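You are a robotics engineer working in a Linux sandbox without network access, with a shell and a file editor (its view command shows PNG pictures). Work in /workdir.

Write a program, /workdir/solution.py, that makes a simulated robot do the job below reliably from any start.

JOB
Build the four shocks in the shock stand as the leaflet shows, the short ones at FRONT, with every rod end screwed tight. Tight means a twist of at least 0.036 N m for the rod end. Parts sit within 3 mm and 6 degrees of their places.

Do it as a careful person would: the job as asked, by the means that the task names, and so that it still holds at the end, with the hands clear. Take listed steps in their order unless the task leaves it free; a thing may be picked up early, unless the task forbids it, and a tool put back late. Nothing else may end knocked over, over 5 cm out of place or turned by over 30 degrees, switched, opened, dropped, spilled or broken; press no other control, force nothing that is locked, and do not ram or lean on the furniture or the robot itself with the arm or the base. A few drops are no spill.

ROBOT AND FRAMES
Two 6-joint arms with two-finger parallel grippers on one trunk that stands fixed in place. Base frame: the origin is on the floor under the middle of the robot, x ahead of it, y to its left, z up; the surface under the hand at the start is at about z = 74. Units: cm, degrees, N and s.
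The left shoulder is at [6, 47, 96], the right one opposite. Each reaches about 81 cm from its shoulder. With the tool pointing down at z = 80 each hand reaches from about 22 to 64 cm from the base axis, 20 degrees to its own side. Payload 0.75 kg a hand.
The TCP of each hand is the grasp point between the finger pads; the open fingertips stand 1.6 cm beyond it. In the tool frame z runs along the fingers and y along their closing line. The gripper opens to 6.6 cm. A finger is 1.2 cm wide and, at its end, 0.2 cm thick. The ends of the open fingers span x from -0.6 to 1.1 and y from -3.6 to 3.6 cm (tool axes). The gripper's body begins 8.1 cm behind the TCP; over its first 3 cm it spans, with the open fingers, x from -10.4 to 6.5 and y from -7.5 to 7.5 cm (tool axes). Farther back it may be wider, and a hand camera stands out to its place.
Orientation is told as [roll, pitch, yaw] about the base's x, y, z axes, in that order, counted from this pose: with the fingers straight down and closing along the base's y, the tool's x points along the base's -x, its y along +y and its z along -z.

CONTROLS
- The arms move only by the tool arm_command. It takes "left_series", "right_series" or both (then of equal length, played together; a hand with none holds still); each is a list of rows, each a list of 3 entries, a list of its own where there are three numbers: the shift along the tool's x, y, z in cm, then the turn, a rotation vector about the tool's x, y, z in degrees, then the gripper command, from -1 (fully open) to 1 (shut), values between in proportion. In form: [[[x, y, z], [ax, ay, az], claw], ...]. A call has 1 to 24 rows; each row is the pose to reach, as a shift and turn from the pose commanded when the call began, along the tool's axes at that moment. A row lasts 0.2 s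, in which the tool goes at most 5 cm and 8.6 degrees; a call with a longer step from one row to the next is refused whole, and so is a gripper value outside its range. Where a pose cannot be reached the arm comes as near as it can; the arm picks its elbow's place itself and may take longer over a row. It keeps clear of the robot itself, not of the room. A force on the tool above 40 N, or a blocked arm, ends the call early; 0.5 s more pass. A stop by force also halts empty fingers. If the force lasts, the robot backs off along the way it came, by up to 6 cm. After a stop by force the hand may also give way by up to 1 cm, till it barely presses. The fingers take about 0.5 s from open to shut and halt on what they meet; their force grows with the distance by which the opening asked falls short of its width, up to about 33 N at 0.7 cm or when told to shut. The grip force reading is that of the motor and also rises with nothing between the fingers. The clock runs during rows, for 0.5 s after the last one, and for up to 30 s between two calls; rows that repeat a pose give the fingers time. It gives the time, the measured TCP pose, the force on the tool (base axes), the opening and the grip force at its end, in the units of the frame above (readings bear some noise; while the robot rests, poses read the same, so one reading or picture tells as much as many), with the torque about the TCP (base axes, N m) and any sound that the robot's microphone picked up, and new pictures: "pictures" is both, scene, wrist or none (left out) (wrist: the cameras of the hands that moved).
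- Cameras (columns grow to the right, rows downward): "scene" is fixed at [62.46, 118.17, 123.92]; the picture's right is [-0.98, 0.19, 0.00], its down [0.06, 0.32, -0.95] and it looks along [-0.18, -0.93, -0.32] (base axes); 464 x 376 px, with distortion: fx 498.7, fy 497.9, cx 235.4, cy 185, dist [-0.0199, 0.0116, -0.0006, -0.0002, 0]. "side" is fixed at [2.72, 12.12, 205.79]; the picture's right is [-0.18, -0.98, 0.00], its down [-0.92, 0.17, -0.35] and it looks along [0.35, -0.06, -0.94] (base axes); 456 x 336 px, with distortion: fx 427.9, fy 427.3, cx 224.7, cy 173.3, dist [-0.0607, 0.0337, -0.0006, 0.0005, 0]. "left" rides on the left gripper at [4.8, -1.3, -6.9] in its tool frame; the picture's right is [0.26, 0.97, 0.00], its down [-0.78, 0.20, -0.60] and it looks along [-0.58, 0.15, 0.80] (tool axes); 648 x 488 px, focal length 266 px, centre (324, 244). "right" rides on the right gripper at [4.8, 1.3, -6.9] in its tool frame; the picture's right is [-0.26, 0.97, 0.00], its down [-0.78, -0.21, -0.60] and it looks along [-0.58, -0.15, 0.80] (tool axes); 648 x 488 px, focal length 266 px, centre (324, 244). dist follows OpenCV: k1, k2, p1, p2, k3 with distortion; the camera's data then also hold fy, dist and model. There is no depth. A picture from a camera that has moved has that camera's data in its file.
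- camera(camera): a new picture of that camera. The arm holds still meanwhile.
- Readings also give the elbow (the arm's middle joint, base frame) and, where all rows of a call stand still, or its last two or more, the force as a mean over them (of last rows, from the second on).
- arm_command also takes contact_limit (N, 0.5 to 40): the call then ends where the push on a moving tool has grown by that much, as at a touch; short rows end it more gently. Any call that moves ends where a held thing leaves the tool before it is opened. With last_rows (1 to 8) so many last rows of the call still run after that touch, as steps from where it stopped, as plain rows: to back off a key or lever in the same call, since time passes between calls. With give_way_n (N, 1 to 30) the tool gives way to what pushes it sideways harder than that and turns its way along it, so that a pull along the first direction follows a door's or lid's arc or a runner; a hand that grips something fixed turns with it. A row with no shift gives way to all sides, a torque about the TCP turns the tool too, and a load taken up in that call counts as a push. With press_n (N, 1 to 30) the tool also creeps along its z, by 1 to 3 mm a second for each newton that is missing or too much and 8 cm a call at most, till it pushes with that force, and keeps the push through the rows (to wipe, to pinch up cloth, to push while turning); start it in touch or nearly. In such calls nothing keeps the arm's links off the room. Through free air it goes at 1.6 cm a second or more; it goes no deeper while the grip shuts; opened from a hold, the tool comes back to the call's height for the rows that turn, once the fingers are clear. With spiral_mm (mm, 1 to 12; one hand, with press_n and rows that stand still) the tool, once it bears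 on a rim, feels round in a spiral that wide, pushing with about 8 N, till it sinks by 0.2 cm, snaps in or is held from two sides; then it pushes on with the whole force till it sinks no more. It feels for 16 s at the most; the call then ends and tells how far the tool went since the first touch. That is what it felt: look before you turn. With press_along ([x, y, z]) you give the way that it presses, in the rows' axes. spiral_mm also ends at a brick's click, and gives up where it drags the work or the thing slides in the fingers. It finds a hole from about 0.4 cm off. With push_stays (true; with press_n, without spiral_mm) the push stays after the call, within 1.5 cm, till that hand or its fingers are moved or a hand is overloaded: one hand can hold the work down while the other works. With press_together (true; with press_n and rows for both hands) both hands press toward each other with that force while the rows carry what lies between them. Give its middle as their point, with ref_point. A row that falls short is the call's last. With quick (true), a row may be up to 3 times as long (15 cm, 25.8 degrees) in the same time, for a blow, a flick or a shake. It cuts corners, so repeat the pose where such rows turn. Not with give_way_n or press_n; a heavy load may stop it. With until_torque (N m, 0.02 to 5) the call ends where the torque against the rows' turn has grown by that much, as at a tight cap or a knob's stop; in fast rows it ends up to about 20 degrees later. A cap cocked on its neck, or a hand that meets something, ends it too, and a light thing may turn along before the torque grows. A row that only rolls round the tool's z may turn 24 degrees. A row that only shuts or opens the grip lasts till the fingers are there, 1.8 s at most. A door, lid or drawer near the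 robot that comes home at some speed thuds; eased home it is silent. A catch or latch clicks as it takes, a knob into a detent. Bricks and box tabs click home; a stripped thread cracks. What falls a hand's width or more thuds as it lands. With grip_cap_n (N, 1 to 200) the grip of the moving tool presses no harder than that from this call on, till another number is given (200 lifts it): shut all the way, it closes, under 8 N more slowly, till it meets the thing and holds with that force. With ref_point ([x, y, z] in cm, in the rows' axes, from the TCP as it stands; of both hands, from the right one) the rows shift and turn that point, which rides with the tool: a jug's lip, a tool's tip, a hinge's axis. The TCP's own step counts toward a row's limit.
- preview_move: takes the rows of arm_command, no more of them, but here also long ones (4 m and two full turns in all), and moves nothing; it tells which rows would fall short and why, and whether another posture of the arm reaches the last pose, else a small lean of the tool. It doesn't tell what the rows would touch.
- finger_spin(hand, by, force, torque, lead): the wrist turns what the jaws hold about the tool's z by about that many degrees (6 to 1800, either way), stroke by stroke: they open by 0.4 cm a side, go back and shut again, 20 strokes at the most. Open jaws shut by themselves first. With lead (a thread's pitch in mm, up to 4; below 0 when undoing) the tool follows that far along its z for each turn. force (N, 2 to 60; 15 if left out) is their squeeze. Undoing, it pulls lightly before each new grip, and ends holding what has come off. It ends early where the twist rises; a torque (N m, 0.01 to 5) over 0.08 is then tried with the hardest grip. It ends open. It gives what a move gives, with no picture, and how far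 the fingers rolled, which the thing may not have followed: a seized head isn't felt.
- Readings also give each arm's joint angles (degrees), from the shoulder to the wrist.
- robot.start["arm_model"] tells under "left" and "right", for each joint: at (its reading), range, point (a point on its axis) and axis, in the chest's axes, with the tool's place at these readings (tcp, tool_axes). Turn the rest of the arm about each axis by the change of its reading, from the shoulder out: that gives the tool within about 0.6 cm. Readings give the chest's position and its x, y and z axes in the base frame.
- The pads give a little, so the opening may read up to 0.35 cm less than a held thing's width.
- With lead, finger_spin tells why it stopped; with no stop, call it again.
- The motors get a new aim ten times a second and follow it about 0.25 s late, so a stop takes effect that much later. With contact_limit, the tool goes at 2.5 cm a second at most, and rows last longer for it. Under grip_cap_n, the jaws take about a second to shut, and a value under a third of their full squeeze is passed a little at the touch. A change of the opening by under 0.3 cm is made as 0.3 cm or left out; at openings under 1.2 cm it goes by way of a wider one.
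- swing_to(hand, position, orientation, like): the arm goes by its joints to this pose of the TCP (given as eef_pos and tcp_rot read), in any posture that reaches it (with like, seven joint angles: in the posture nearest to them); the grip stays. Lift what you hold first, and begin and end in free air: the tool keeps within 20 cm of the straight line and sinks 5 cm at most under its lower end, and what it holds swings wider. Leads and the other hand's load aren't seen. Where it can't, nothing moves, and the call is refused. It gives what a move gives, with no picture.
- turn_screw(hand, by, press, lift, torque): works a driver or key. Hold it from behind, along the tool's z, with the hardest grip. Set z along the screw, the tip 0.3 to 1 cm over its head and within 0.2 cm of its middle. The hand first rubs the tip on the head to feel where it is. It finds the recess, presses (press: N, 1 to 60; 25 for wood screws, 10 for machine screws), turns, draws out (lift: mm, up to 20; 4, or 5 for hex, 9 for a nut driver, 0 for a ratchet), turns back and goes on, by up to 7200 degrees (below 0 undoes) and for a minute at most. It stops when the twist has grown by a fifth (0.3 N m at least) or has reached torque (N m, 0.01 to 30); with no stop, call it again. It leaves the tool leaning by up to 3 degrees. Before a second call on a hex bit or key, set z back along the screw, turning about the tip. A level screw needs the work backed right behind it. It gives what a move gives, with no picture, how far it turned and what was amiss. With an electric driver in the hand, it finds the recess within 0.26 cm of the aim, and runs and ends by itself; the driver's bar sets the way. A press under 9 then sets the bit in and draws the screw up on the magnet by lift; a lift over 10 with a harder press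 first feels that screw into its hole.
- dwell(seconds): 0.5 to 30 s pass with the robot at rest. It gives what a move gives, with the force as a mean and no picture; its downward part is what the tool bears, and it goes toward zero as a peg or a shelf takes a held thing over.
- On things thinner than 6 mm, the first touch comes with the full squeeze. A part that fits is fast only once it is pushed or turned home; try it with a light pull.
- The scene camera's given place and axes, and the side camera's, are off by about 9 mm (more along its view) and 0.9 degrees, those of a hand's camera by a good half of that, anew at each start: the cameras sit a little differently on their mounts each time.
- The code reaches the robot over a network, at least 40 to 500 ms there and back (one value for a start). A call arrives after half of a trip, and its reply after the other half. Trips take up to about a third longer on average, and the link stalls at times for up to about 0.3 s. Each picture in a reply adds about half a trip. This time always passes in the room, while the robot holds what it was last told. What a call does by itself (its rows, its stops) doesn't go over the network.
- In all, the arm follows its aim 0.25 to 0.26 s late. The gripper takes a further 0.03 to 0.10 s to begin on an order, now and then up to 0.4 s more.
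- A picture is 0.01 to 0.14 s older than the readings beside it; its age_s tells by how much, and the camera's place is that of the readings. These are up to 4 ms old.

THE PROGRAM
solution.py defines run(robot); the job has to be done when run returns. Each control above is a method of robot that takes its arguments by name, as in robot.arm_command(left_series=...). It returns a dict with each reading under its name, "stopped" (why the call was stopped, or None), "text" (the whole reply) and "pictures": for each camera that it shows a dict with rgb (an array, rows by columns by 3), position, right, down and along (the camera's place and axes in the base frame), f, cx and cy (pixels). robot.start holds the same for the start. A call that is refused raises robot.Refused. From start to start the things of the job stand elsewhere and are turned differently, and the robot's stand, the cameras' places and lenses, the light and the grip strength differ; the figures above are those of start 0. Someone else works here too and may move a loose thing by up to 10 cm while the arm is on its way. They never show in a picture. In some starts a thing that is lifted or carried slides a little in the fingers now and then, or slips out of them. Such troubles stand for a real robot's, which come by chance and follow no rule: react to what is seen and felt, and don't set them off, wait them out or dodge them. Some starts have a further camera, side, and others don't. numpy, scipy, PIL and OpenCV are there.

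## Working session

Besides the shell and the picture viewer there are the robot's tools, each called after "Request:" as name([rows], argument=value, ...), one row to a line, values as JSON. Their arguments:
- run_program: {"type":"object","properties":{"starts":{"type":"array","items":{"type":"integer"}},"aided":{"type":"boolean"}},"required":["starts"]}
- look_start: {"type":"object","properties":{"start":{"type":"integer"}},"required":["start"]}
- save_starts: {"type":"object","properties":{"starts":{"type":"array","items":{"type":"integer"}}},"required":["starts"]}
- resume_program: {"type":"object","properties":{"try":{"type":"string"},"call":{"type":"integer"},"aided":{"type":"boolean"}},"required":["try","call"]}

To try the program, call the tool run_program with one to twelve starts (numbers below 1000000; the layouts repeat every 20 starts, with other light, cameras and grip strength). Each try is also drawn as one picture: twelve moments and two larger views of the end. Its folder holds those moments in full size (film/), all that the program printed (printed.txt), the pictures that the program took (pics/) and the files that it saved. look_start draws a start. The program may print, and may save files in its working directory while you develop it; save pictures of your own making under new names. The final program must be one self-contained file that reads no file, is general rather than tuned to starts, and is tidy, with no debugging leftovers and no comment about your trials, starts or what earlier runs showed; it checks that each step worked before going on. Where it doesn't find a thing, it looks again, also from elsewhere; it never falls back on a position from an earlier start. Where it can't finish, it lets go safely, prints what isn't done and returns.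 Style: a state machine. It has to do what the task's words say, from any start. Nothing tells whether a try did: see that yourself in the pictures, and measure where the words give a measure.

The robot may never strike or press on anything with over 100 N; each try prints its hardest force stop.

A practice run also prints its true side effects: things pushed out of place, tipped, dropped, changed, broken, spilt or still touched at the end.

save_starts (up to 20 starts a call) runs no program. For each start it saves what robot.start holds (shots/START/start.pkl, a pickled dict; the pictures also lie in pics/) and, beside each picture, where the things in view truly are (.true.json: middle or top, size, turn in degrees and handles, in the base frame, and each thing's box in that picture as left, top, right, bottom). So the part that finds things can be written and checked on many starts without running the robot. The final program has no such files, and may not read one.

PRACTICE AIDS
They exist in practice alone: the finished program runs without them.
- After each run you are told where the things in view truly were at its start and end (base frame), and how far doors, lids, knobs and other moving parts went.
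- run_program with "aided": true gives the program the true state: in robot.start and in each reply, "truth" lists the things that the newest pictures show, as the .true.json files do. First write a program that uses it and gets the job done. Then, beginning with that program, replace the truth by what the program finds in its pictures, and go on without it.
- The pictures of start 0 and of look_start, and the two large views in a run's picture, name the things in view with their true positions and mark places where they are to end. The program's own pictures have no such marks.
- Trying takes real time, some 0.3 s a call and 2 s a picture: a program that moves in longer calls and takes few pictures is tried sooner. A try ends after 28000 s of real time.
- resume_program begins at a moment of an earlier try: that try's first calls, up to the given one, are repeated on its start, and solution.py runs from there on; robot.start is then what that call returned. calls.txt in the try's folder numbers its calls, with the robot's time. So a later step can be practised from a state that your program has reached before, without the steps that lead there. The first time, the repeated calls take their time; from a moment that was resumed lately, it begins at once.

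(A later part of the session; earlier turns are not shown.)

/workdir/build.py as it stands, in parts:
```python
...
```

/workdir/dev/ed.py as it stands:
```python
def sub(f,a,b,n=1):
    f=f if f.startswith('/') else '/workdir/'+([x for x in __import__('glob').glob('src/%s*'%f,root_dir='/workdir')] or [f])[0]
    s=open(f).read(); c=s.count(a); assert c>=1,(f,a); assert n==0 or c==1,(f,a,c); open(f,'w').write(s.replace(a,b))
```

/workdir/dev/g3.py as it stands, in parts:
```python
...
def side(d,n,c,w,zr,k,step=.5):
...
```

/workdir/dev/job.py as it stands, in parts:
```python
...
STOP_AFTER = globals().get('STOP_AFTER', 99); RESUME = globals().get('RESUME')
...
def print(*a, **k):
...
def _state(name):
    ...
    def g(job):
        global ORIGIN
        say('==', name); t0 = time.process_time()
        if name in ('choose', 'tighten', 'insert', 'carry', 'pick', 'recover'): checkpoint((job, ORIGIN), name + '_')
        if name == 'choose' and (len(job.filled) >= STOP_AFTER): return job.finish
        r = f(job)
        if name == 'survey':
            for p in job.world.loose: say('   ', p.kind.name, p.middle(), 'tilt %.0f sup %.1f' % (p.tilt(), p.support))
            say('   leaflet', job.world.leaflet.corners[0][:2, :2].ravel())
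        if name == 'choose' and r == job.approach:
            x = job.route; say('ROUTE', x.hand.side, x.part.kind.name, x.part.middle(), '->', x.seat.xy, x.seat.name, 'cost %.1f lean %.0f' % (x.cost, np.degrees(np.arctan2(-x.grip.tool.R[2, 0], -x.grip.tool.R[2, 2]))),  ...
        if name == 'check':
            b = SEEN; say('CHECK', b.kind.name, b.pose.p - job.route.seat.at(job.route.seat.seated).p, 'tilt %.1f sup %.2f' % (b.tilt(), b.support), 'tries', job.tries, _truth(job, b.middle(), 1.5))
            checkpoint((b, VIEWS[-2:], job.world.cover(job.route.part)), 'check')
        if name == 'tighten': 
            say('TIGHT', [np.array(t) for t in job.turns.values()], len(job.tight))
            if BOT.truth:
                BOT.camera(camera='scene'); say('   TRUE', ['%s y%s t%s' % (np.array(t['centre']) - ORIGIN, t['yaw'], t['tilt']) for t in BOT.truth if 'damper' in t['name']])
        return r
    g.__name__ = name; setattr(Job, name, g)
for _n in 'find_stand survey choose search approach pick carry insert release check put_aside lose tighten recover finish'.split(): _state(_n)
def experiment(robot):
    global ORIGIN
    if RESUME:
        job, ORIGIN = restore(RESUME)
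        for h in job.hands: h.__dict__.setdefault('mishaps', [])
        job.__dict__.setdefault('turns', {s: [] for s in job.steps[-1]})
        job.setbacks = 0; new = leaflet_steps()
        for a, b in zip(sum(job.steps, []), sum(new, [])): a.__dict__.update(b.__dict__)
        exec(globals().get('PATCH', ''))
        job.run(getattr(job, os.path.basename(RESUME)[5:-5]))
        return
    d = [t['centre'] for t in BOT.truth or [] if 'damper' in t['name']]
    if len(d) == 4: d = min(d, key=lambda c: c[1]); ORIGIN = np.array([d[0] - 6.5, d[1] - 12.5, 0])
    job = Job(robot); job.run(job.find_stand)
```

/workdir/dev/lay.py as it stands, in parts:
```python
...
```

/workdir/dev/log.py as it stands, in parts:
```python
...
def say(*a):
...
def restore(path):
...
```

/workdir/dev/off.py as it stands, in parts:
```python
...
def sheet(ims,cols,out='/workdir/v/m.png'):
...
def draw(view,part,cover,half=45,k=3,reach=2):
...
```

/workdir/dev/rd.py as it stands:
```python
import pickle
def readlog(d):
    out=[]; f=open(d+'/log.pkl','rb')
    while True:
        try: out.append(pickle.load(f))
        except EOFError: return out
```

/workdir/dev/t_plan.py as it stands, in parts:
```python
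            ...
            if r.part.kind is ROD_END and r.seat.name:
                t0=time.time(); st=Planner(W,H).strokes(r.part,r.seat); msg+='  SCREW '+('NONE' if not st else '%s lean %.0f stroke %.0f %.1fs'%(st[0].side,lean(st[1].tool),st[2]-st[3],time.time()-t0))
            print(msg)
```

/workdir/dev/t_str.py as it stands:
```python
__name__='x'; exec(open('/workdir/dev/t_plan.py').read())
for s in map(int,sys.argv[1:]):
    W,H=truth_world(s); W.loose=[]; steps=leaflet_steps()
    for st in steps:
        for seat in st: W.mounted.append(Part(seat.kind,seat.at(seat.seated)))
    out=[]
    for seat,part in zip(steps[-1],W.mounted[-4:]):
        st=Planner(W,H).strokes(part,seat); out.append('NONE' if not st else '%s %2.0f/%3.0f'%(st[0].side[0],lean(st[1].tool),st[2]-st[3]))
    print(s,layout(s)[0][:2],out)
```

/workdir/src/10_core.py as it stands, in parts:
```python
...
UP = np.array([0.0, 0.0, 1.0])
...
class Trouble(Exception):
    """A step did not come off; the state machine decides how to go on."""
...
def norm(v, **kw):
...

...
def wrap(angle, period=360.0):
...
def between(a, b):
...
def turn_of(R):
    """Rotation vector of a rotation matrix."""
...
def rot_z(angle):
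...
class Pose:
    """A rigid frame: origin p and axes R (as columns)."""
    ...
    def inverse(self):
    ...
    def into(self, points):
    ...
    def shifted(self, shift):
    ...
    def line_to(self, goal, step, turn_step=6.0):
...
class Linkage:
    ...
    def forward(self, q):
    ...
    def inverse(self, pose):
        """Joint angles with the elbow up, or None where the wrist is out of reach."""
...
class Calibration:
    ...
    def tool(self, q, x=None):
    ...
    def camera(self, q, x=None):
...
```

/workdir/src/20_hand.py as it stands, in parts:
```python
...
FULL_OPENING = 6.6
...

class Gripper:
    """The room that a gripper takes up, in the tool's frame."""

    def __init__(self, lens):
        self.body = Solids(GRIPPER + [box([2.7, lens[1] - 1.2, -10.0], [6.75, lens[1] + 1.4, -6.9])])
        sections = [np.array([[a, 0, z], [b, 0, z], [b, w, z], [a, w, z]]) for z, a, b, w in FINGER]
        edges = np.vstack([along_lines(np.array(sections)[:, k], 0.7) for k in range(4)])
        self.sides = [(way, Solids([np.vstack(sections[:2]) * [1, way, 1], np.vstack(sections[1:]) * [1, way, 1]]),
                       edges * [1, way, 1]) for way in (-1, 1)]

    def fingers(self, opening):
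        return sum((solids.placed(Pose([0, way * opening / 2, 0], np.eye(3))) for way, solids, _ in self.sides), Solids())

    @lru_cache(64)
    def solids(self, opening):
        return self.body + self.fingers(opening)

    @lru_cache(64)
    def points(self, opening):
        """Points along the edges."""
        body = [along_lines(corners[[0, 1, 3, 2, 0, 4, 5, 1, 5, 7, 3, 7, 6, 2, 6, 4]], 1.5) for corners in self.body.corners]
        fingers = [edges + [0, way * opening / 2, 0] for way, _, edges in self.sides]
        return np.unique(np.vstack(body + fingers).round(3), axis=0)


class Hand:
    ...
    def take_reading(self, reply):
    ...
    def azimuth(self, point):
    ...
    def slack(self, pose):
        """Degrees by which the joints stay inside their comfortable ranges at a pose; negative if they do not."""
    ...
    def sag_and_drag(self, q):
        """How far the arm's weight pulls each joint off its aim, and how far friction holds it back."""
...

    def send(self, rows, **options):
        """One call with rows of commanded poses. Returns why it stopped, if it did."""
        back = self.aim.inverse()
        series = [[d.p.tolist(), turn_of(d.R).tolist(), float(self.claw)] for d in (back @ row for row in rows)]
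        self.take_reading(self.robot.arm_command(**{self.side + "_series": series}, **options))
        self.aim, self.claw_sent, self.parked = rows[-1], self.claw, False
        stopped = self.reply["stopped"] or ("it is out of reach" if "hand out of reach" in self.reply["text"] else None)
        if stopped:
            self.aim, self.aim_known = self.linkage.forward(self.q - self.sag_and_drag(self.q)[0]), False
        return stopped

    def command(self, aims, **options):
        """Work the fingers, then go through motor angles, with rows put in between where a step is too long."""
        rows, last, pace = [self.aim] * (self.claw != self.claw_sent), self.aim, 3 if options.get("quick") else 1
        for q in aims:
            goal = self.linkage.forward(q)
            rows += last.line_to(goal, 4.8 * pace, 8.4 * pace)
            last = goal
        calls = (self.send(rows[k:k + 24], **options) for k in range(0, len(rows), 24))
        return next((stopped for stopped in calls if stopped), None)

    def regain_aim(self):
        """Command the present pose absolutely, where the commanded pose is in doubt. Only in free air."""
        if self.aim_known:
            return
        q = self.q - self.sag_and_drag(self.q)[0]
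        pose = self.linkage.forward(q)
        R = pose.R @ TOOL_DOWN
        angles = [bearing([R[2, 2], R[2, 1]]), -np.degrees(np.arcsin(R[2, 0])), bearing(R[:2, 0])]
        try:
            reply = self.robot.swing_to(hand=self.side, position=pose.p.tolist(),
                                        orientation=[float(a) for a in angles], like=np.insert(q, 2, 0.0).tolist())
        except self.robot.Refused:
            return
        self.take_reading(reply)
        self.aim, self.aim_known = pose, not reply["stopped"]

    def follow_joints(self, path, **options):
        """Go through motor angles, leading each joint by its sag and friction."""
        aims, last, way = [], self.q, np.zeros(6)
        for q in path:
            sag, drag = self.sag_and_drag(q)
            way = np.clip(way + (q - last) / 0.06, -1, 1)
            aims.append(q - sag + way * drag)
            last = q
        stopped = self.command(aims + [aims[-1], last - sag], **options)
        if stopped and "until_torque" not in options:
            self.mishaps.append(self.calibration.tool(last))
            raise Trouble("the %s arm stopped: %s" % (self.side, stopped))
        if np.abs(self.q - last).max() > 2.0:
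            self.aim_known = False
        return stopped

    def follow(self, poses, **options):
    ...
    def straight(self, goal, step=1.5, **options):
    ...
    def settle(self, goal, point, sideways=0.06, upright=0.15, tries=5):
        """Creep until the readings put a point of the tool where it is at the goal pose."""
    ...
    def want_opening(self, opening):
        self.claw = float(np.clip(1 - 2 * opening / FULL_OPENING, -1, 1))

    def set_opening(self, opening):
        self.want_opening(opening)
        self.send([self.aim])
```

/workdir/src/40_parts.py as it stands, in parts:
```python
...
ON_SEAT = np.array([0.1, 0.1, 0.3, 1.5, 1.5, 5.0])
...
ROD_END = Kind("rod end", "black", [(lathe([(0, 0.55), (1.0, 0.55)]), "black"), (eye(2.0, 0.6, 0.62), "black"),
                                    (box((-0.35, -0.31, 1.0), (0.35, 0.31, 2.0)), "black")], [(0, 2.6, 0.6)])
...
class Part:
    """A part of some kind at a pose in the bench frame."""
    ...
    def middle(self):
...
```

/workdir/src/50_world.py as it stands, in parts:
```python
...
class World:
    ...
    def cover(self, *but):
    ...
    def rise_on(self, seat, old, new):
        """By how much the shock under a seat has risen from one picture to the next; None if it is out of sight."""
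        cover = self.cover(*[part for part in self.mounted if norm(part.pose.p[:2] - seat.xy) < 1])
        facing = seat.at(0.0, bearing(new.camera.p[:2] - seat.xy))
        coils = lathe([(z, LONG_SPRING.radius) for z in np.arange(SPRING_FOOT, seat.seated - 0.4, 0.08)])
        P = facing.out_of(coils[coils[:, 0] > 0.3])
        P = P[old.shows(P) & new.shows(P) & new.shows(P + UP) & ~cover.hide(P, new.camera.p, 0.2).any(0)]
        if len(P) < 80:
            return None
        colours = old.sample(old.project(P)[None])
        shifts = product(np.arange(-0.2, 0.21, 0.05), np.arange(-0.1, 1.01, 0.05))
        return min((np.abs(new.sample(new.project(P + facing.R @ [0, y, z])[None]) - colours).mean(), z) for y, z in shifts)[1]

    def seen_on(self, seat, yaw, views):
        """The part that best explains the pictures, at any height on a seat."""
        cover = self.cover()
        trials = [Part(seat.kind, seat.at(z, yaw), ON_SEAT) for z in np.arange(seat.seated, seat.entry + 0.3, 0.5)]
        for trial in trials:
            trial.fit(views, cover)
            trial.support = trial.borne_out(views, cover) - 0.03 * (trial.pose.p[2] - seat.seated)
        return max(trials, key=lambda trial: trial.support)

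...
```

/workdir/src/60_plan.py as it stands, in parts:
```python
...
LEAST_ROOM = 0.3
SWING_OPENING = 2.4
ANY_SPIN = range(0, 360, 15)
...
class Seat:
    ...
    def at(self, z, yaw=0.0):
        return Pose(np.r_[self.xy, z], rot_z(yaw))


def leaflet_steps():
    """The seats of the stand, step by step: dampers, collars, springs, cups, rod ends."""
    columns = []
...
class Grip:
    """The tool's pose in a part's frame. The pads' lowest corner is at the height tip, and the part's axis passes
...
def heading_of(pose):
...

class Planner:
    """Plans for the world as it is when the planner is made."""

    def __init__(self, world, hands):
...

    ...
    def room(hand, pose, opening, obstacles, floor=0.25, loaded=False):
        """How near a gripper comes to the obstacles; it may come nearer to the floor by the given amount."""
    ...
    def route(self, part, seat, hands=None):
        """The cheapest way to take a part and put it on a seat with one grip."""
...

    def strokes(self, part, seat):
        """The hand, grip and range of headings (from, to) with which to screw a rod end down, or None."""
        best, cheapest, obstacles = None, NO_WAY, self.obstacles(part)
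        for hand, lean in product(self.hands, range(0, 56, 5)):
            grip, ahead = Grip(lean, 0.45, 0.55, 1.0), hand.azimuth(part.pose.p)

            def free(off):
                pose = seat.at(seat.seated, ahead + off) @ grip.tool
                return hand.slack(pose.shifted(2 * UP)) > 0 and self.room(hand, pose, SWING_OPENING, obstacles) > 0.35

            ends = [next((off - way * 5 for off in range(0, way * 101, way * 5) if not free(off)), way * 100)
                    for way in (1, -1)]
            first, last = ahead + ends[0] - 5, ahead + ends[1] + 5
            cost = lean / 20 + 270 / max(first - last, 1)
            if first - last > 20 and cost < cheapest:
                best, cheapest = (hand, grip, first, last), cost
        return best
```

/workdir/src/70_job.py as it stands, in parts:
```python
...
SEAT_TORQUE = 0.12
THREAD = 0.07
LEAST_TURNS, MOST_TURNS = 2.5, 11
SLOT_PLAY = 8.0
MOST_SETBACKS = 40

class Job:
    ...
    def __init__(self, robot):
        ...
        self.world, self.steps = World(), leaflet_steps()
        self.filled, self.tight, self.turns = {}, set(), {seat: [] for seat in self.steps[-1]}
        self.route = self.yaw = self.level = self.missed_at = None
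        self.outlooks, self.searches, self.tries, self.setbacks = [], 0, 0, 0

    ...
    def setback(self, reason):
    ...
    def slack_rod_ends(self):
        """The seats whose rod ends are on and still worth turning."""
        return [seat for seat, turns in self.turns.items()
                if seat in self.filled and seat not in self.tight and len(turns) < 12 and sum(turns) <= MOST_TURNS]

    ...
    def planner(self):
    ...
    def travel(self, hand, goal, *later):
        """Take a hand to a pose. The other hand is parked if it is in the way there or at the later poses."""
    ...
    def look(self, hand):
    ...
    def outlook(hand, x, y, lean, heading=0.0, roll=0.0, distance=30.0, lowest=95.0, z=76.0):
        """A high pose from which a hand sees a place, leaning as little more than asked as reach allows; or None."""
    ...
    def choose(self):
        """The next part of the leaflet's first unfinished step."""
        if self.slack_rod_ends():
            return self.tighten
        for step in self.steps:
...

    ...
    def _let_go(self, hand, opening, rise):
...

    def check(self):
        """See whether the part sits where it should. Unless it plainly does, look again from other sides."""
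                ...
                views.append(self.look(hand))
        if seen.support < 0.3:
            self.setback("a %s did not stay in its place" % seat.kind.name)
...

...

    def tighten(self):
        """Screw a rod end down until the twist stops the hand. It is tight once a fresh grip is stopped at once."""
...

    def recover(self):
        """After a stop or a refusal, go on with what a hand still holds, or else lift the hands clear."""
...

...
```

```bash
cd /workdir; cat > /tmp/e.py <<'E'
exec(open('/workdir/dev/ed.py').read())
s=open('src/20_hand.py').read()
a=s.index('    def send('); b=s.index('    def regain_aim(')
s=s[:a]+'''    def send(self, rows, **options):
        """One call with rows of a commanded pose and a gripper command. Returns why it stopped, if it did."""
        back = self.aim.inverse()
        series = [[(back @ pose).p.tolist(), turn_of(back.R @ pose.R).tolist(), claw] for pose, claw in rows]
        self.take_reading(self.robot.arm_command(**{self.side + "_series": series}, **options))
        (self.aim, self.claw_sent), self.parked = rows[-1], False
        stopped = self.reply["stopped"] or ("it is out of reach" if "hand out of reach" in self.reply["text"] else None)
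        if stopped:
            self.aim, self.aim_known = self.linkage.forward(self.q - self.sag_and_drag(self.q)[0]), False
        return stopped

    def command(self, aims, claws, **options):
        """Work the fingers, then go through motor angles, with rows put in between where a step is too long."""
        rows, last = [(self.aim, self.claw)] * (self.claw != self.claw_sent), self.aim
        pace = 3 if options.get("quick") else 1
        for q, claw in zip(aims, claws):
            goal = self.linkage.forward(q)
            rows += [(pose, claw) for pose in last.line_to(goal, 4.8 * pace, 8.4 * pace)]
            last = goal
        calls = (self.send(rows[k:k + 24], **options) for k in range(0, len(rows), 24))
        return next((stopped for stopped in calls if stopped), None)

'''+s[b:]
open('src/20_hand.py','w').write(s)
sub('20','''    def follow_joints(self, path, **options):
        """Go through motor angles, leading each joint by its sag and friction."""
''','''    def follow_joints(self, path, openings=(), **options):
        """Go through motor angles, leading each joint by its sag and friction. Openings, if given, go with them."""
''')
sub('20','''        stopped = self.command(aims + [aims[-1], last - sag], **options)''','''        aims += [aims[-1], last - sag]
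        stopped = self.command(aims, [claw_for(opening) for opening in openings] + [self.claw] * len(aims), **options)''')
sub('20','''        self.claw = float(np.clip(1 - 2 * opening / FULL_OPENING, -1, 1))''','''        self.claw = claw_for(opening)''')
sub('20','self.send([self.aim])','self.send([(self.aim, self.claw)])')
sub('20','''class Gripper:''','''def claw_for(opening):
    return float(np.clip(1 - 2 * opening / FULL_OPENING, -1, 1))


class Gripper:''')
s=open('src/70_job.py').read()
a=s.index('    def tighten('); b=s.index('    def recover(')
s=s[:a]+'''    def run_down(self):
        """Spin a rod end down its thread in brisk strokes, with a grip so light that it slips at the thread's end."""
        seat = self.slack_rod_ends()[0]
        self.tighten_tries[seat] += 1
        strokes = self.strokes = self.planner().strokes(self.filled[seat], seat)
        hand, first, last = strokes.hand, strokes.first, strokes.last
        hand.want_opening(SWING_OPENING)
        self.travel(hand, strokes.at(first, 3.5), *[strokes.at(heading) for heading in np.linspace(first, last, 5)])
        hand.straight(strokes.at(first), 0.8)
        poses, openings = [], []
        while self.turns[seat] < THREAD_TURNS:
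            rise = THREAD_PITCH * (THREAD_TURNS - self.turns[seat]) / 2
            for start, end, opening in ((first, last, LIGHT_GRIP), (last, first, SWING_OPENING)):
                swing = strokes.swing(start, end, strokes.step, rise)
                poses += swing + swing[-1:]
                openings += [opening] * (len(swing) + 1)
            self.turns[seat] += (first - last) / 360
        if poses:
            hand.follow(poses, openings=openings, quick=True)
        return self.tighten

    def tighten(self):
        """Turn on slowly with a full grip. The rod end is tight once the twist has stopped the hand twice running."""
        strokes, stops, turned = self.strokes, 0, 0.0
        hand, seat, first = strokes.hand, strokes.seat, strokes.first
        while True:
            hand.settle(strokes.at(first), strokes.point, sideways=0.2, upright=0.3, tries=2)
            hand.want_opening(0.0)
            stopped = hand.follow(strokes.swing(first, strokes.last, 7.6), until_torque=SEAT_TORQUE)
            advance = wrap(first - heading_of(hand.pose()) - 150) + 150
            turned += advance / 360
            stops = (stops + 1 if advance < 45 else 1) if stopped else 0
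            gone = hand.opening < 0.4
            if stops == 2 or gone or turned > THREAD_TURNS:
                break
            hand.want_opening(SWING_OPENING)
            hand.follow(strokes.swing(first - advance, first, strokes.step), quick=True)
        if stopped:
            # The twist has turned the damper to one side of its slot.
            hand.follow(strokes.swing(first - advance, first - advance + SLOT_PLAY, 4.0))
        self._let_go(hand, SWING_OPENING + 0.6, 3.5)
        if gone:
            self.setback(seat.name + " has come off")
            self.world.mounted.remove(self.filled.pop(seat))
            self.missed_at, self.turns[seat] = np.r_[seat.xy, 0.0], 0.0
        elif stops == 2:
            self.tight.add(seat)
        else:
            self.setback(seat.name + " does not get tight")
        return self.choose

'''+s[b:]
open('src/70_job.py','w').write(s)
sub('70','''THREAD = 0.07
LEAST_TURNS, MOST_TURNS = 2.5, 11
SLOT_PLAY = 8.0
''','''THREAD_PITCH, THREAD_TURNS = 0.07, 8.0
LIGHT_GRIP = 0.75
SLOT_PLAY = 9.0
''')
sub('70','''        self.filled, self.tight, self.turns = {}, set(), {seat: [] for seat in self.steps[-1]}
''','''        self.filled, self.tight = {}, set()
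        self.turns, self.tighten_tries = dict.fromkeys(self.steps[-1], 0.0), dict.fromkeys(self.steps[-1], 0)
''')
sub('70','self.route = self.yaw','self.route = self.strokes = self.yaw')
sub('70','''        return [seat for seat, turns in self.turns.items()
                if seat in self.filled and seat not in self.tight and len(turns) < 12 and sum(turns) <= MOST_TURNS]''','''        return [seat for seat, tries in self.tighten_tries.items() if seat in self.filled and seat not in self.tight and tries < 4]''')
sub('70','''        if self.slack_rod_ends():
            return self.tighten''','''        if self.slack_rod_ends():
            return self.run_down''')
s=open('src/60_plan.py').read()
a=s.index('    def strokes(')
s=s[:a]+'''    def strokes(self, part, seat):
        """The quickest strokes with which to screw a rod end down."""
        options, obstacles = [], self.obstacles(part)
        for hand, lean in product(self.hands, range(0, 56, 5)):
            strokes, ahead = Strokes(hand, seat, lean), hand.azimuth(part.pose.p)

            def free(off):
                pose = strokes.at(ahead + off)
                return hand.slack(pose.shifted(2 * UP)) > 0 and self.room(hand, pose, SWING_OPENING, obstacles) > 0.35

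            ends = [next((off for off in range(0, way * 130, way * 5) if not free(off)), way * 130) for way in (1, -1)]
            strokes.first, strokes.last = ahead + ends[0] - 10, ahead + ends[1] + 10
            if strokes.first - strokes.last > 25:
                options.append((1 / strokes.step + 3 / (strokes.first - strokes.last) + lean / 5000, strokes))
        if not options:
            raise Trouble("no hand can turn " + seat.name)
        return min(options, key=lambda option: option[0])[1]
'''
s=s.replace('''class Planner:''','''class Strokes:
    """How a hand swings about the axis of a rod end, from the first heading to the last, in steps of some degrees."""

    def __init__(self, hand, seat, lean):
        self.hand, self.seat, self.grip = hand, seat, Grip(lean, 0.3, 0.55, 1.0)
        self.point = self.grip.tool.into(UP * self.grip.tip)
        self.step = np.clip(6 / np.sin(np.radians(lean + 1)), 8, 23)
        self.first = self.last = None

    def at(self, heading, rise=0.0):
        return self.seat.at(self.seat.seated + rise, heading) @ self.grip.tool

    def swing(self, start, end, step, rise=0.0):
        return [self.at(heading, rise) for heading in np.linspace(start, end, int(abs(end - start) / step) + 2)[1:]]


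class Planner:''')
open('src/60_plan.py','w').write(s)
J='/workdir/dev/job.py'
sub(J,"say('TIGHT', [np.array(t) for t in job.turns.values()], len(job.tight))","say('TIGHT', len(job.tight))")
sub(J,"job.__dict__.setdefault('turns', {s: [] for s in job.steps[-1]})","job.__dict__.setdefault('turns', dict.fromkeys(job.steps[-1], 0.0)); job.__dict__.setdefault('tighten_tries', dict.fromkeys(job.steps[-1], 0))")
sub(J,"put_aside lose tighten recover","put_aside lose run_down tighten recover")
sub(J,"if name in ('choose', 'tighten',","if name in ('choose', 'run_down', 'tighten',")
sub(J,"if name == 'choose' and (len(job.filled) >= STOP_AFTER)","if name == 'choose' and (len(job.filled) >= STOP_AFTER) and not job.slack_rod_ends()")
sub(J,"        if name == 'tighten': ","        if name == 'run_down': x = job.strokes; say('STROKES', x.hand.side, 'span %.0f step %.0f' % (x.first - x.last, x.step), 'real %.0f' % (time.time() - r0))\n        if name == 'tighten': ")
sub(J,"t0 = time.process_time()","t0 = time.process_time(); r0 = time.time()")
sub('/workdir/dev/t_str.py',"(st[0].side[0],lean(st[1].tool),st[2]-st[3])","(st.hand.side[0],lean(st.grip.tool),st.first-st.last)")
sub('/workdir/dev/t_plan.py',"(st[0].side,lean(st[1].tool),st[2]-st[3],","(st.hand.side,lean(st.grip.tool),st.first-st.last,")
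E
python3 /tmp/e.py && python3 dev/t_str.py 0 2 4 6 10 12;  python3 build.py dev/job.py RESUME='"/workdir/runs/013_start0/ck/0424_choose_.pkl"' SETBACKS=2 STOP_AFTER=17
```

```text
0 [45.  -1.8] ['l  0/240', 'l 15/ 90', 'r 10/130', 'r  0/240']
2 [ 50.  -21.8] ['r  0/240', 'r  0/240', 'r  0/240', 'r  0/240']
4 [45.  -6.8] ['l 15/ 80', 'r  5/ 70', 'r  0/240', 'r  0/240']
6 [ 50.  -16.8] ['r 10/150', 'r  0/240', 'r  0/240', 'r  0/240']
10 [50.  -1.8] ['l 15/ 90', 'l 25/ 70', 'r 20/ 90', 'r 15/140']
12 [ 50.  -11.8] ['r 15/ 70', 'r  5/ 60', 'r  0/240', 'r  0/240']
2128 lines
```

```bash
cd /workdir; sed -i 's/^SWING_OPENING = 2.4/SWING_OPENING = 2.2/' src/60_plan.py; python3 dev/t_str.py 0 2 4 6 10 12;  python3 build.py dev/job.py RESUME='"/workdir/runs/013_start0/ck/0424_choose_.pkl"' SETBACKS=2 STOP_AFTER=17
```

```text
0 [45.  -1.8] ['l  0/240', 'l 15/ 90', 'r 10/130', 'r  0/240']
2 [ 50.  -21.8] ['r  0/240', 'r  0/240', 'r  0/240', 'r  0/240']
4 [45.  -6.8] ['l 15/ 80', 'r  5/ 70', 'r  0/240', 'r  0/240']
6 [ 50.  -16.8] ['r 10/150', 'r  0/240', 'r  0/240', 'r  0/240']
10 [50.  -1.8] ['l 15/ 90', 'l 25/ 70', 'r 20/ 90', 'r 15/140']
12 [ 50.  -11.8] ['r 15/ 70', 'r  5/130', 'r  0/240', 'r  0/240']
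2128 lines
```

Request:
resume_program(try="013_start0", call=424, aided=true)

```text
start 0: the program ran to its end; ended at 1079 s after 69 calls; force stops 0; side effects: none; picture: runs/016_start0/film.png
truly, at the start (base frame, cm): short damper middle [51.5, 16.2, 80.4], turned -90.0 degrees; spring collar middle [35.0, 35.7, 74.4], turned -95.0 degrees; short spring middle [57.3, -14.5, 77.0], turned 55.0 degrees; spring cup middle [33.5, 6.9, 75.3], turned -90.0 degrees; short damper middle [51.5, 27.2, 80.4], turned -65.0 degrees; spring collar middle [33.5, 20.4, 75.3], turned -90.0 degrees; short spring middle [37.5, -22.5, 77.9], turned 45.0 degrees; spring cup middle [30.0, 1.3, 75.3], turned 36.0 degrees; long damper middle [51.5, 10.7, 81.2], turned -110.0 degrees; spring collar middle [33.5, 14.6, 75.3], turned -90.0 degrees; long spring middle [38.8, -27.4, 78.7], turned 71.0 degrees; spring cup middle [39.6, -16.2, 75.3], turned 1.0 degrees; long damper middle [51.5, 21.7, 81.2], turned -80.0 degrees; spring collar middle [42.5, 39.4, 74.4], turned -126.0 degrees; long spring middle [46.7, -30.3, 78.7], turned -114.0 degrees; spring cup middle [42.7, -20.5, 75.3], turned -87.0 degrees
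truly, at the end (base frame, cm): short damper middle [45.0, 5.4, 81.2], turned -91.0 degrees; spring collar middle [45.0, -4.2, 78.7], turned 165.0 degrees; short spring middle [45.0, 5.4, 82.1], turned 68.0 degrees; spring cup middle [45.0, 0.6, 85.1], turned -81.0 degrees; short damper middle [45.0, 0.6, 81.2], turned -89.0 degrees; spring collar middle [45.0, 5.4, 78.7], turned -90.0 degrees; short spring middle [44.9, 0.6, 82.1], turned 94.0 degrees; spring cup middle [45.0, 5.4, 85.1], turned 49.0 degrees; long damper middle [45.0, -4.2, 82.0], turned -95.0 degrees; spring collar middle [45.0, -9.0, 78.7], turned -79.0 degrees; long spring middle [44.9, -9.0, 82.9], turned 90.0 degrees; spring cup middle [45.0, -4.2, 86.7], turned 23.0 degrees; long damper middle [44.9, -9.1, 82.0], turned -90.0 degrees; long spring middle [45.1, -4.3, 82.9], turned -91.0 degrees; spring cup middle [45.0, -9.0, 86.7], turned -73.0 degrees; rod end middle [33.5, -15.8, 76.2], turned -90.0 degrees
Not done: the rod end of shock 1 is not in place; the rod end of shock 2 is not in place;
```

```bash
cd /workdir; awk '/== run_down/{f=1} f' runs/016_start0/log.txt | cut -c1-220 | head -50
```

```text
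[464 962] == run_down
[465 969]    move r 18 to [-0.07 -2.27 92.88] miss [0.18 0.01 0.46] dq [-0.14  0.43 -1.69  0.1   1.05  0.19] F [0.3, -0.7, 1.2] T [0.01, 0.11, 0.07] op 2.19 0.1 
[466 971]    move r 5 to [-0.07 -2.27 89.38] miss [0.02 0.33 0.19] dq [ 0.13  0.62 -1.51  0.24  0.65  0.2 ] F [2.0, 0.9, -0.2] T [-0.05, -0.06, -0.07] op 2.19 0.1 
[481 1053]    move r 336 to [-0.07 -2.27 89.39] miss [0.06 0.15 0.01] dq [ 0.06  0.46 -0.89  0.01  0.36  0.33] F [7.1, 7.8, 1.3] T [-0.16, 0.04, 0.0] op 2.25 0.1 
[481 1053] STROKES right span 140 step 23 real 242
[481 1053] == tighten
[481 1053]    settled r [0.06 0.15 0.02] [ 0.03  0.   -0.21]
[482 1055] stopped: stopped in row 4 (right hand): the torque grew by the amount asked; the commanded pose is now the measured one
[482 1055]    move r 19 to [ 0.13 -2.45 89.38] miss [-0.27  0.3   0.04] dq [  -5.75   -2.08    3.8    18.07   -3.65 -133.64] F [-10.4, -10.1, -0.3] T [0.03, -0.18, -0.09] op 1.2 33.1 
[483 1057]    move r 1 to [-0.07 -2.27 89.38] miss [ 0.24  0.02 -0.47] dq [-0.28  1.09 -1.13  0.38  0.34 -0.09] F [8.5, 7.4, -0.8] T [-0.1, -0.02, 0.02] op 2.19 0.0 
[484 1058]    move r 1 to [-0.04 -2.28 89.38] miss [0.11 0.3  0.38] dq [-0.    0.48 -1.57  0.41  0.65  0.08] F [-6.4, -5.9, 0.6] T [-0.01, 0.1, 0.0] op 2.19 0.0 
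[485 1060]    move r 1 to [-0.03 -2.27 89.39] miss [-0.03  0.05 -0.46] dq [-0.02  0.85 -0.72  0.21  0.42 -0.06] F [-4.5, -4.8, -2.5] T [-0.01, -0.14, 0.04] op 2.19 0.1 
[485 1060]    settled r [-0.04  0.04 -0.46] [-0.38  1.78  0.3 ]
[486 1062] stopped: stopped in row 4 (right hand): the torque grew by the amount asked; the commanded pose is now the measured one
[486 1062]    move r 19 to [ 0.13 -2.45 89.38] miss [-0.31  0.28 -0.36] dq [  -5.77   -2.47    5.33   18.21   -5.11 -131.69] F [-9.2, -9.8, -0.5] T [0.18, -0.15, 0.01] op 1.08 33.1 
[487 1064]    move r 3 to [-0.05 -2.27 89.38] miss [ 0.03  0.03 -0.33] dq [-0.04  1.02 -1.3   0.08  0.96 -0.09] F [5.1, 4.5, -0.3] T [-0.13, 0.22, 0.06] op 1.05 33.4 
[488 1065]    opening r 2.8000000000000003 -> 2.82 0.0 
[489 1067]    move r 4 to [-0.05 -2.23 92.58] miss [0.02 0.05 0.1 ] dq [-0.01  0.69 -1.51  0.08  1.1   0.08] F [-10.8, -10.9, -2.8] T [0.0, -0.13, 0.03] op 2.82 0.2 
[489 1067] TIGHT 1
[490 1067]    TRUE ['[ 0.   7.2 81.2] y-91.0 t0', '[ 0.   2.4 81.2] y-89.0 t0', '[ 0.  -2.4 82. ] y-95.0 t0', '[-0.1 -7.3 82. ] y-90.0 t0']
[490 1067] == choose
[490 1067] == finish
[491 1072]    move l 15 to [ -5.77  48.91 103.96] miss [-0.07  0.26 -0.11] dq [-0.41 -0.1   0.33 -0.08 -0.21 -0.45] F [-2.0, 1.1, -1.1] T [-0.06, -0.01, -0.06] op 6.57 0.0 
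[493 1078]    move r 19 to [ -5.87 -45.31 103.83] miss [0.01 0.01 0.04] dq [-0.    0.01 -0.09  0.02  0.09 -0.15] F [-0.8, 1.3, -1.9] T [-0.05, -0.08, -0.06] op 2.82 0.0 
[493 1078] end; real 436 s, cpu 5 s
```

```bash
cd /workdir; sed -i 's/^SLOT_PLAY = 9.0/SLOT_PLAY = 11.5/' src/70_job.py; cat > /tmp/a.py <<'E'
exec(open('/workdir/dev/off.py').read())
D='/workdir/runs/015_start0'
job,o=restore(sorted(glob.glob(D+'/ck/*choose*'))[-1])
zs=[]
for f in sorted(glob.glob(D+'/ck/*check*'))[1:]:
    b,views,cov=restore(f)
    for seat in job.steps[-1][2:]:
        part=job.filled[seat]; job.world.mounted.remove(part)
        for vs in ([views[0]],[views[1]],views):
            s=max((job.world.seen_on(seat,yaw,vs) for yaw in range(0,180,30)),key=lambda s:s.support)
            print(f[-14:],seat.name[-7:],[v.hand.side for v in vs],s.pose.p-seat.at(seat.seated).p,'%.2f'%s.support, '%.0f'%between(vs[0].camera.p-s.middle(),UP),'%.0f'%norm(vs[0].camera.p-s.middle()))
            if len(vs)==1: zs.append(draw(vs[0],s,job.world.cover(),40,4))
        job.world.mounted.append(part)
sheet(zs,4)
E
python3 /tmp/a.py
```

```text
0540_check.pkl shock 3 ['left'] [ 0.09  0.05 -0.15] 0.82 57 19
0540_check.pkl shock 3 ['right'] [0. 0. 0.] 0.00 38 15
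0540_check.pkl shock 3 ['left', 'right'] [ 0.09  0.05 -0.15] 0.82 57 19
0540_check.pkl shock 4 ['left'] [0.12 0.01 0.32] 0.81 64 22
0540_check.pkl shock 4 ['right'] [0.04 0.01 0.44] 0.85 27 13
0540_check.pkl shock 4 ['left', 'right'] [0.09 0.04 0.34] 0.86 64 22
0629_check.pkl shock 3 ['left'] [0. 0. 0.] 0.00 68 30
0629_check.pkl shock 3 ['right'] [0. 0. 0.] 0.00 48 10
0629_check.pkl shock 3 ['left', 'right'] [0. 0. 0.] 0.00 68 30
0629_check.pkl shock 4 ['left'] [0. 0. 0.] 0.00 71 34
0629_check.pkl shock 4 ['right'] [0. 0. 0.] 0.00 58 12
0629_check.pkl shock 4 ['left', 'right'] [0. 0. 0.] 0.00 71 34
```

View /workdir/v/m.png

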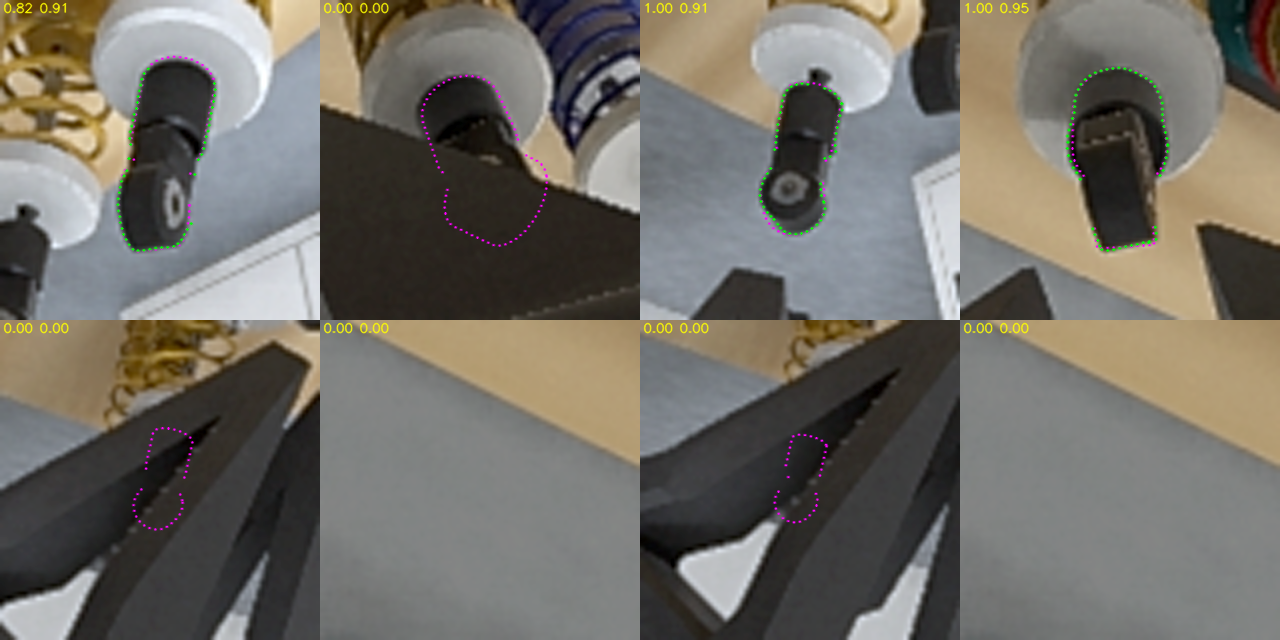

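```bash
cd /workdir; cat > /tmp/e.py <<'E'
exec(open('/workdir/dev/ed.py').read())
s=open('src/70_job.py').read()
a=s.index('    def check('); b=s.index('        if seen.support < 0.3:')
s=s[:a]+'''    def _inspect(self, hand, seat, yaws, highest):
        """The part on a seat, as the pictures have it. Unless it is plainly low enough, look from more sides."""
        views = [self.look(looker) for looker in self.hands if not looker.parked]
        for heading in (0, 35, -35, None):
            seen = self.world.seen_on(seat, yaws, views)
            if heading is None or seen.support > 0.45 and seen.pose.p[2] < highest:
                return seen
            pose = self.outlook(hand, *seat.xy, 30, heading, distance=20, lowest=92, z=seat.seated + seat.kind.height / 2)
            if pose:
                hand.want_opening(FULL_OPENING)
                self.travel(hand, pose)
                views.append(self.look(hand))

    def check(self):
        """See whether the part sits where it should."""
        hand, seat, part = self.route.hand, self.route.seat, self.route.part
        highest = seat.seated + (0.75 if seat.kind is ROD_END else 0.3)
        seen = self._inspect(hand, seat, [self.yaw], highest)
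'''+s[b:]
open('src/70_job.py','w').write(s)
sub('70','''        if gone:
            self.setback(seat.name + " has come off")
            self.world.mounted.remove(self.filled.pop(seat))
            self.missed_at, self.turns[seat] = np.r_[seat.xy, 0.0], 0.0
        elif stops == 2:
            self.tight.add(seat)
        else:
''','''        seen = self._inspect(hand, seat, range(0, 180, 30), seat.seated + 0.1)
        if gone and seen.support < 0.3:
            self.setback(seat.name + " has come off")
            self.world.mounted.remove(self.filled.pop(seat))
            self.missed_at, self.turns[seat] = seen.middle(), 0.0
        elif stops == 2 and seen.pose.p[2] < seat.seated + 0.1:
            self.tight.add(seat)
        else:
''')
sub('50','''    def seen_on(self, seat, yaw, views):
        """The part that best explains the pictures, at any height on a seat."""
        cover = self.cover()
        trials = [Part(seat.kind, seat.at(z, yaw), ON_SEAT) for z in np.arange(seat.seated, seat.entry + 0.3, 0.5)]''','''    def seen_on(self, seat, yaws, views):
        """The part that best explains the pictures, at any height on a seat."""
        cover = self.cover(*[part for part in self.mounted if part.kind is seat.kind and seat.is_under(part)])
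        heights = np.arange(seat.seated, seat.entry + 0.3, 0.5)
        trials = [Part(seat.kind, seat.at(z, yaw), ON_SEAT) for z in heights for yaw in yaws]''')
sub('50','if norm(part.pose.p[:2] - seat.xy) < 1])','if seat.is_under(part)])')
sub('60','''        return Pose(np.r_[self.xy, z], rot_z(yaw))
''','''        return Pose(np.r_[self.xy, z], rot_z(yaw))

    def is_under(self, part):
        return norm(part.pose.p[:2] - self.xy) < 1.0
''')
sub('/workdir/dev/job.py',"say('TIGHT', len(job.tight))","say('TIGHT', len(job.tight), SEEN.pose.p - job.strokes.seat.at(job.strokes.seat.seated).p, 'sup %.2f' % SEEN.support)")
E
python3 /tmp/e.py; (python3 dev/t_plan.py $(seq 0 9) > /tmp/p0.txt &  python3 dev/t_plan.py $(seq 10 19) > /tmp/p1.txt; wait); cat /tmp/p0.txt /tmp/p1.txt | grep -E "layout|NO ROUTE|RELAY|none|None|NONE|cost ([6-9]|[1-9][0-9])" | cut -c1-190
```

```text
layout 0 [45.  -1.8  0. ]
layout 1 [45.  -1.8  0. ]
layout 2 [ 50.  -21.8   0. ]
   right long damper  [ 6. 24.] ->  -2.4 cost 6.5 phi  35 pick(lean  35 hd    1 op 2.0) place(hd   15 fall 0.0) rows 27 watch 19  0.3+0.1s
   left  short damper [ 6. 29.] ->  18.0 RELAY cost 2.2 phi  50 pick(lean  50 hd  -22 op 2.0) place(hd   15 fall 0.0) rows 20 watch 19  0.8+0.1s
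layout 3 [ 45.  -16.8   0. ]
   left  long damper  [ 6. 24.] ->  18.0 RELAY cost 0.7 phi  30 pick(lean  30 hd   -3 op 2.0) place(hd    0 fall 0.0) rows 6 watch 19  0.6+0.1s
   left  collar       [-19.  38.] ->   2.4 cost 6.9 phi  50 pick(lean  50 hd  -68 op 4.5) place(hd  -15 fall 3.3) rows 28 watch 16  0.5+0.1s
   right long spring  [ 15. -35.] ->  -2.4 cost 6.4 phi  50 pick(lean -40 hd  161 op 4.2) place(hd  -45 fall 0.8) rows 48 watch 31  1.4+1.5s
   NO ROUTE ['the short spring of shock 2'] [array([13.9 , -4.5 , 75.28])]
layout 4 [45.  -6.8  0. ]
   left  long damper  [ 6. 24.] ->  -7.2 cost 9.6 phi  50 pick(lean  50 hd  -27 op 2.0) place(hd   15 fall 0.0) rows 28 watch 16  0.1+0.2s
   NO ROUTE ['the short spring of shock 1'] [array([13.  , -5.8 , 75.28])]
layout 5 [45.  -6.8  0. ]
   left  long damper  [ 6. 24.] ->  -7.2 cost 9.6 phi  50 pick(lean  50 hd  -27 op 2.0) place(hd   15 fall 0.0) rows 28 watch 16  0.1+0.1s
layout 6 [ 50.  -16.8   0. ]
   left  long damper  [ 6. 24.] ->  12.5 RELAY cost 1.8 phi  50 pick(lean  50 hd  -22 op 2.0) place(hd    0 fall 0.0) rows 15 watch 26  0.6+0.1s
layout 7 [45.  -6.8  0. ]
   left  long damper  [ 6. 24.] ->  -7.2 cost 9.6 phi  50 pick(lean  50 hd  -27 op 2.0) place(hd   15 fall 0.0) rows 28 watch 16  0.1+0.1s
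layout 8 [ 50.  -21.8   0. ]
   right long damper  [ 6. 24.] ->  -2.4 cost 6.5 phi  35 pick(lean  35 hd    1 op 2.0) place(hd   15 fall 0.0) rows 27 watch 19  0.2+0.1s
   left  short damper [ 6. 29.] ->  18.0 RELAY cost 2.2 phi  50 pick(lean  50 hd  -22 op 2.0) place(hd  -15 fall 0.0) rows 8 watch 19  0.6+0.1s
   left  collar       [-6. 39.] ->  24.0 RELAY cost 0.1 phi  10 pick(lean  10 hd   -7 op 4.5) place(hd    0 fall 0.0) rows 8 watch 26  1.4+0.1s
layout 9 [45.  -6.8  0. ]
   left  long damper  [ 6. 24.] ->  -7.2 cost 9.6 phi  50 pick(lean  50 hd  -27 op 2.0) place(hd   15 fall 0.0) rows 28 watch 16  0.1+0.1s
layout 10 [50.  -1.8  0. ]
   left  long damper  [ 6. 12.] ->  -7.2 cost 9.6 phi  45 pick(lean  45 hd  -24 op 2.0) place(hd   15 fall 0.0) rows 25 watch 16  0.1+0.1s
   right short spring [12. -3.] ->   7.2 cost 6.3 phi  55 pick(lean  55 hd   38 op 4.2) place(hd  -30 fall 2.5) rows 32 watch 22  0.5+0.2s
layout 11 [45.  -6.8  0. ]
   left  long damper  [ 6. 24.] ->  -7.2 cost 9.6 phi  50 pick(lean  50 hd  -27 op 2.0) place(hd   15 fall 0.0) rows 28 watch 16  0.1+0.1s
layout 12 [ 50.  -11.8   0. ]
   left  short damper [ 6. 29.] ->   2.4 cost 6.6 phi  50 pick(lean  50 hd  -30 op 2.0) place(hd   15 fall 0.0) rows 30 watch 22  0.3+0.4s
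   left  long damper  [ 6. 24.] ->  -2.4 cost 9.2 phi  55 pick(lean  55 hd  -25 op 2.0) place(hd    0 fall 0.0) rows 26 watch same  0.1+0.2s
   left  collar       [-2. 42.] ->   2.4 cost 6.2 phi  50 pick(lean  50 hd  -53 op 4.5) place(hd  -30 fall 3.3) rows 26 watch 19  0.4+0.1s
layout 13 [45.  -6.8  0. ]
   left  long damper  [ 6. 24.] ->  -7.2 cost 9.6 phi  50 pick(lean  50 hd  -27 op 2.0) place(hd   15 fall 0.0) rows 28 watch 16  0.1+0.1s
layout 14 [45.  -6.8  0. ]
   left  long damper  [ 6. 24.] ->  -7.2 cost 9.6 phi  50 pick(lean  50 hd  -27 op 2.0) place(hd   15 fall 0.0) rows 28 watch 16  0.1+0.2s
layout 15 [50.  -1.8  0. ]
   left  long damper  [ 6. 12.] ->  -7.2 cost 9.6 phi  45 pick(lean  45 hd  -24 op 2.0) place(hd   15 fall 0.0) rows 25 watch 16  0.1+0.1s
   NO ROUTE ['the short spring of shock 2'] [array([13.2 , -9.7 , 75.28])]
layout 16 [45.  -6.8  0. ]
   left  long damper  [ 6. 24.] ->  -7.2 cost 9.6 phi  50 pick(lean  50 hd  -27 op 2.0) place(hd   15 fall 0.0) rows 28 watch 16  0.1+0.2s
layout 17 [45.  -6.8  0. ]
   left  long damper  [ 6. 24.] ->  -7.2 cost 9.6 phi  50 pick(lean  50 hd  -27 op 2.0) place(hd   15 fall 0.0) rows 28 watch 16  0.1+0.1s
   right cup          [-16.  -3.] ->  -7.2 cost 6.2 phi -50 pick(lean   6 hd  -60 op 4.3) place(hd   89 fall 0.5) rows 34 watch 31  0.3+0.3s
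layout 18 [45.  -6.8  0. ]
   left  long damper  [ 6. 24.] ->  -7.2 cost 9.6 phi  50 pick(lean  50 hd  -27 op 2.0) place(hd   15 fall 0.0) rows 28 watch 16  0.1+0.1s
layout 19 [ 50.  -11.8   0. ]
   left  short damper [ 6. 29.] ->   2.4 cost 6.6 phi  50 pick(lean  50 hd  -30 op 2.0) place(hd   15 fall 0.0) rows 30 watch 22  0.3+0.4s
   left  long damper  [ 6. 24.] ->  -2.4 cost 9.2 phi  55 pick(lean  55 hd  -25 op 2.0) place(hd    0 fall 0.0) rows 26 watch same  0.1+0.1s
   right long spring  [ 14. -28.] ->  -2.4 cost 7.0 phi  60 pick(lean -30 hd  170 op 4.2) place(hd  -45 fall 0.3) rows 53 watch 26  0.5+0.4s
```

```bash
cd /workdir; python3 dev/lay.py | grep -E "^[0-9]|spring" | awk '/^[0-9]/{h=$0} /t9|t8/{print h, $0}' | cut -c1-170; python3 - <<'E'
import cv2,glob,numpy as np
ims=[]
for s in (3,4,15):
    f=sorted(glob.glob(f'/workdir/shots/{s}/pics/*right.png'))[0]; ims.append(cv2.imread(f))
    f=sorted(glob.glob(f'/workdir/shots/{s}/pics/*scene.png'))[0]; ims.append(cv2.resize(cv2.imread(f),(648,488)))
cv2.imwrite('/workdir/v/m.png',cv2.resize(np.vstack([np.hstack(ims[::2]),np.hstack(ims[1::2])]),None,fx=.8,fy=.8,interpolation=cv2.INTER_AREA))
E
```

```text
3 [ 45.  -16.8] 16      short spring (13.9,-4.5,75.2 t90 y-93) (-1.5,-16.5,77.9)
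3 [ 45.  -16.8] 16      long spring (15.1,-34.7,75.2 t90 y67) (4.2,-37.2,75.3 t90 y6)
4 [45.  -6.8] 16      short spring (13.0,-5.8,75.3 t90 y-46) (-15.8,-15.3,77.9)
6 [ 50.  -16.8] 16      long spring (11.6,-36.5,75.2 t90 y14) (4.3,-38.0,75.3 t90 y5)
10 [50.  -1.8] 16      long spring (-1.1,-35.9,75.2 t90 y4) (5.1,-39.4,77.8)
14 [45.  -6.8] 16      long spring (5.4,-26.5,78.7) (-7.4,-37.3,75.2 t90 y1)
15 [50.  -1.8] 16      short spring (13.2,-9.7,75.3 t90 y97) (-2.5,-22.7,77.9)
19 [ 50.  -11.8] 16      long spring (-12.0,-37.1,77.8) (14.2,-27.9,75.2 t90 y88)
```

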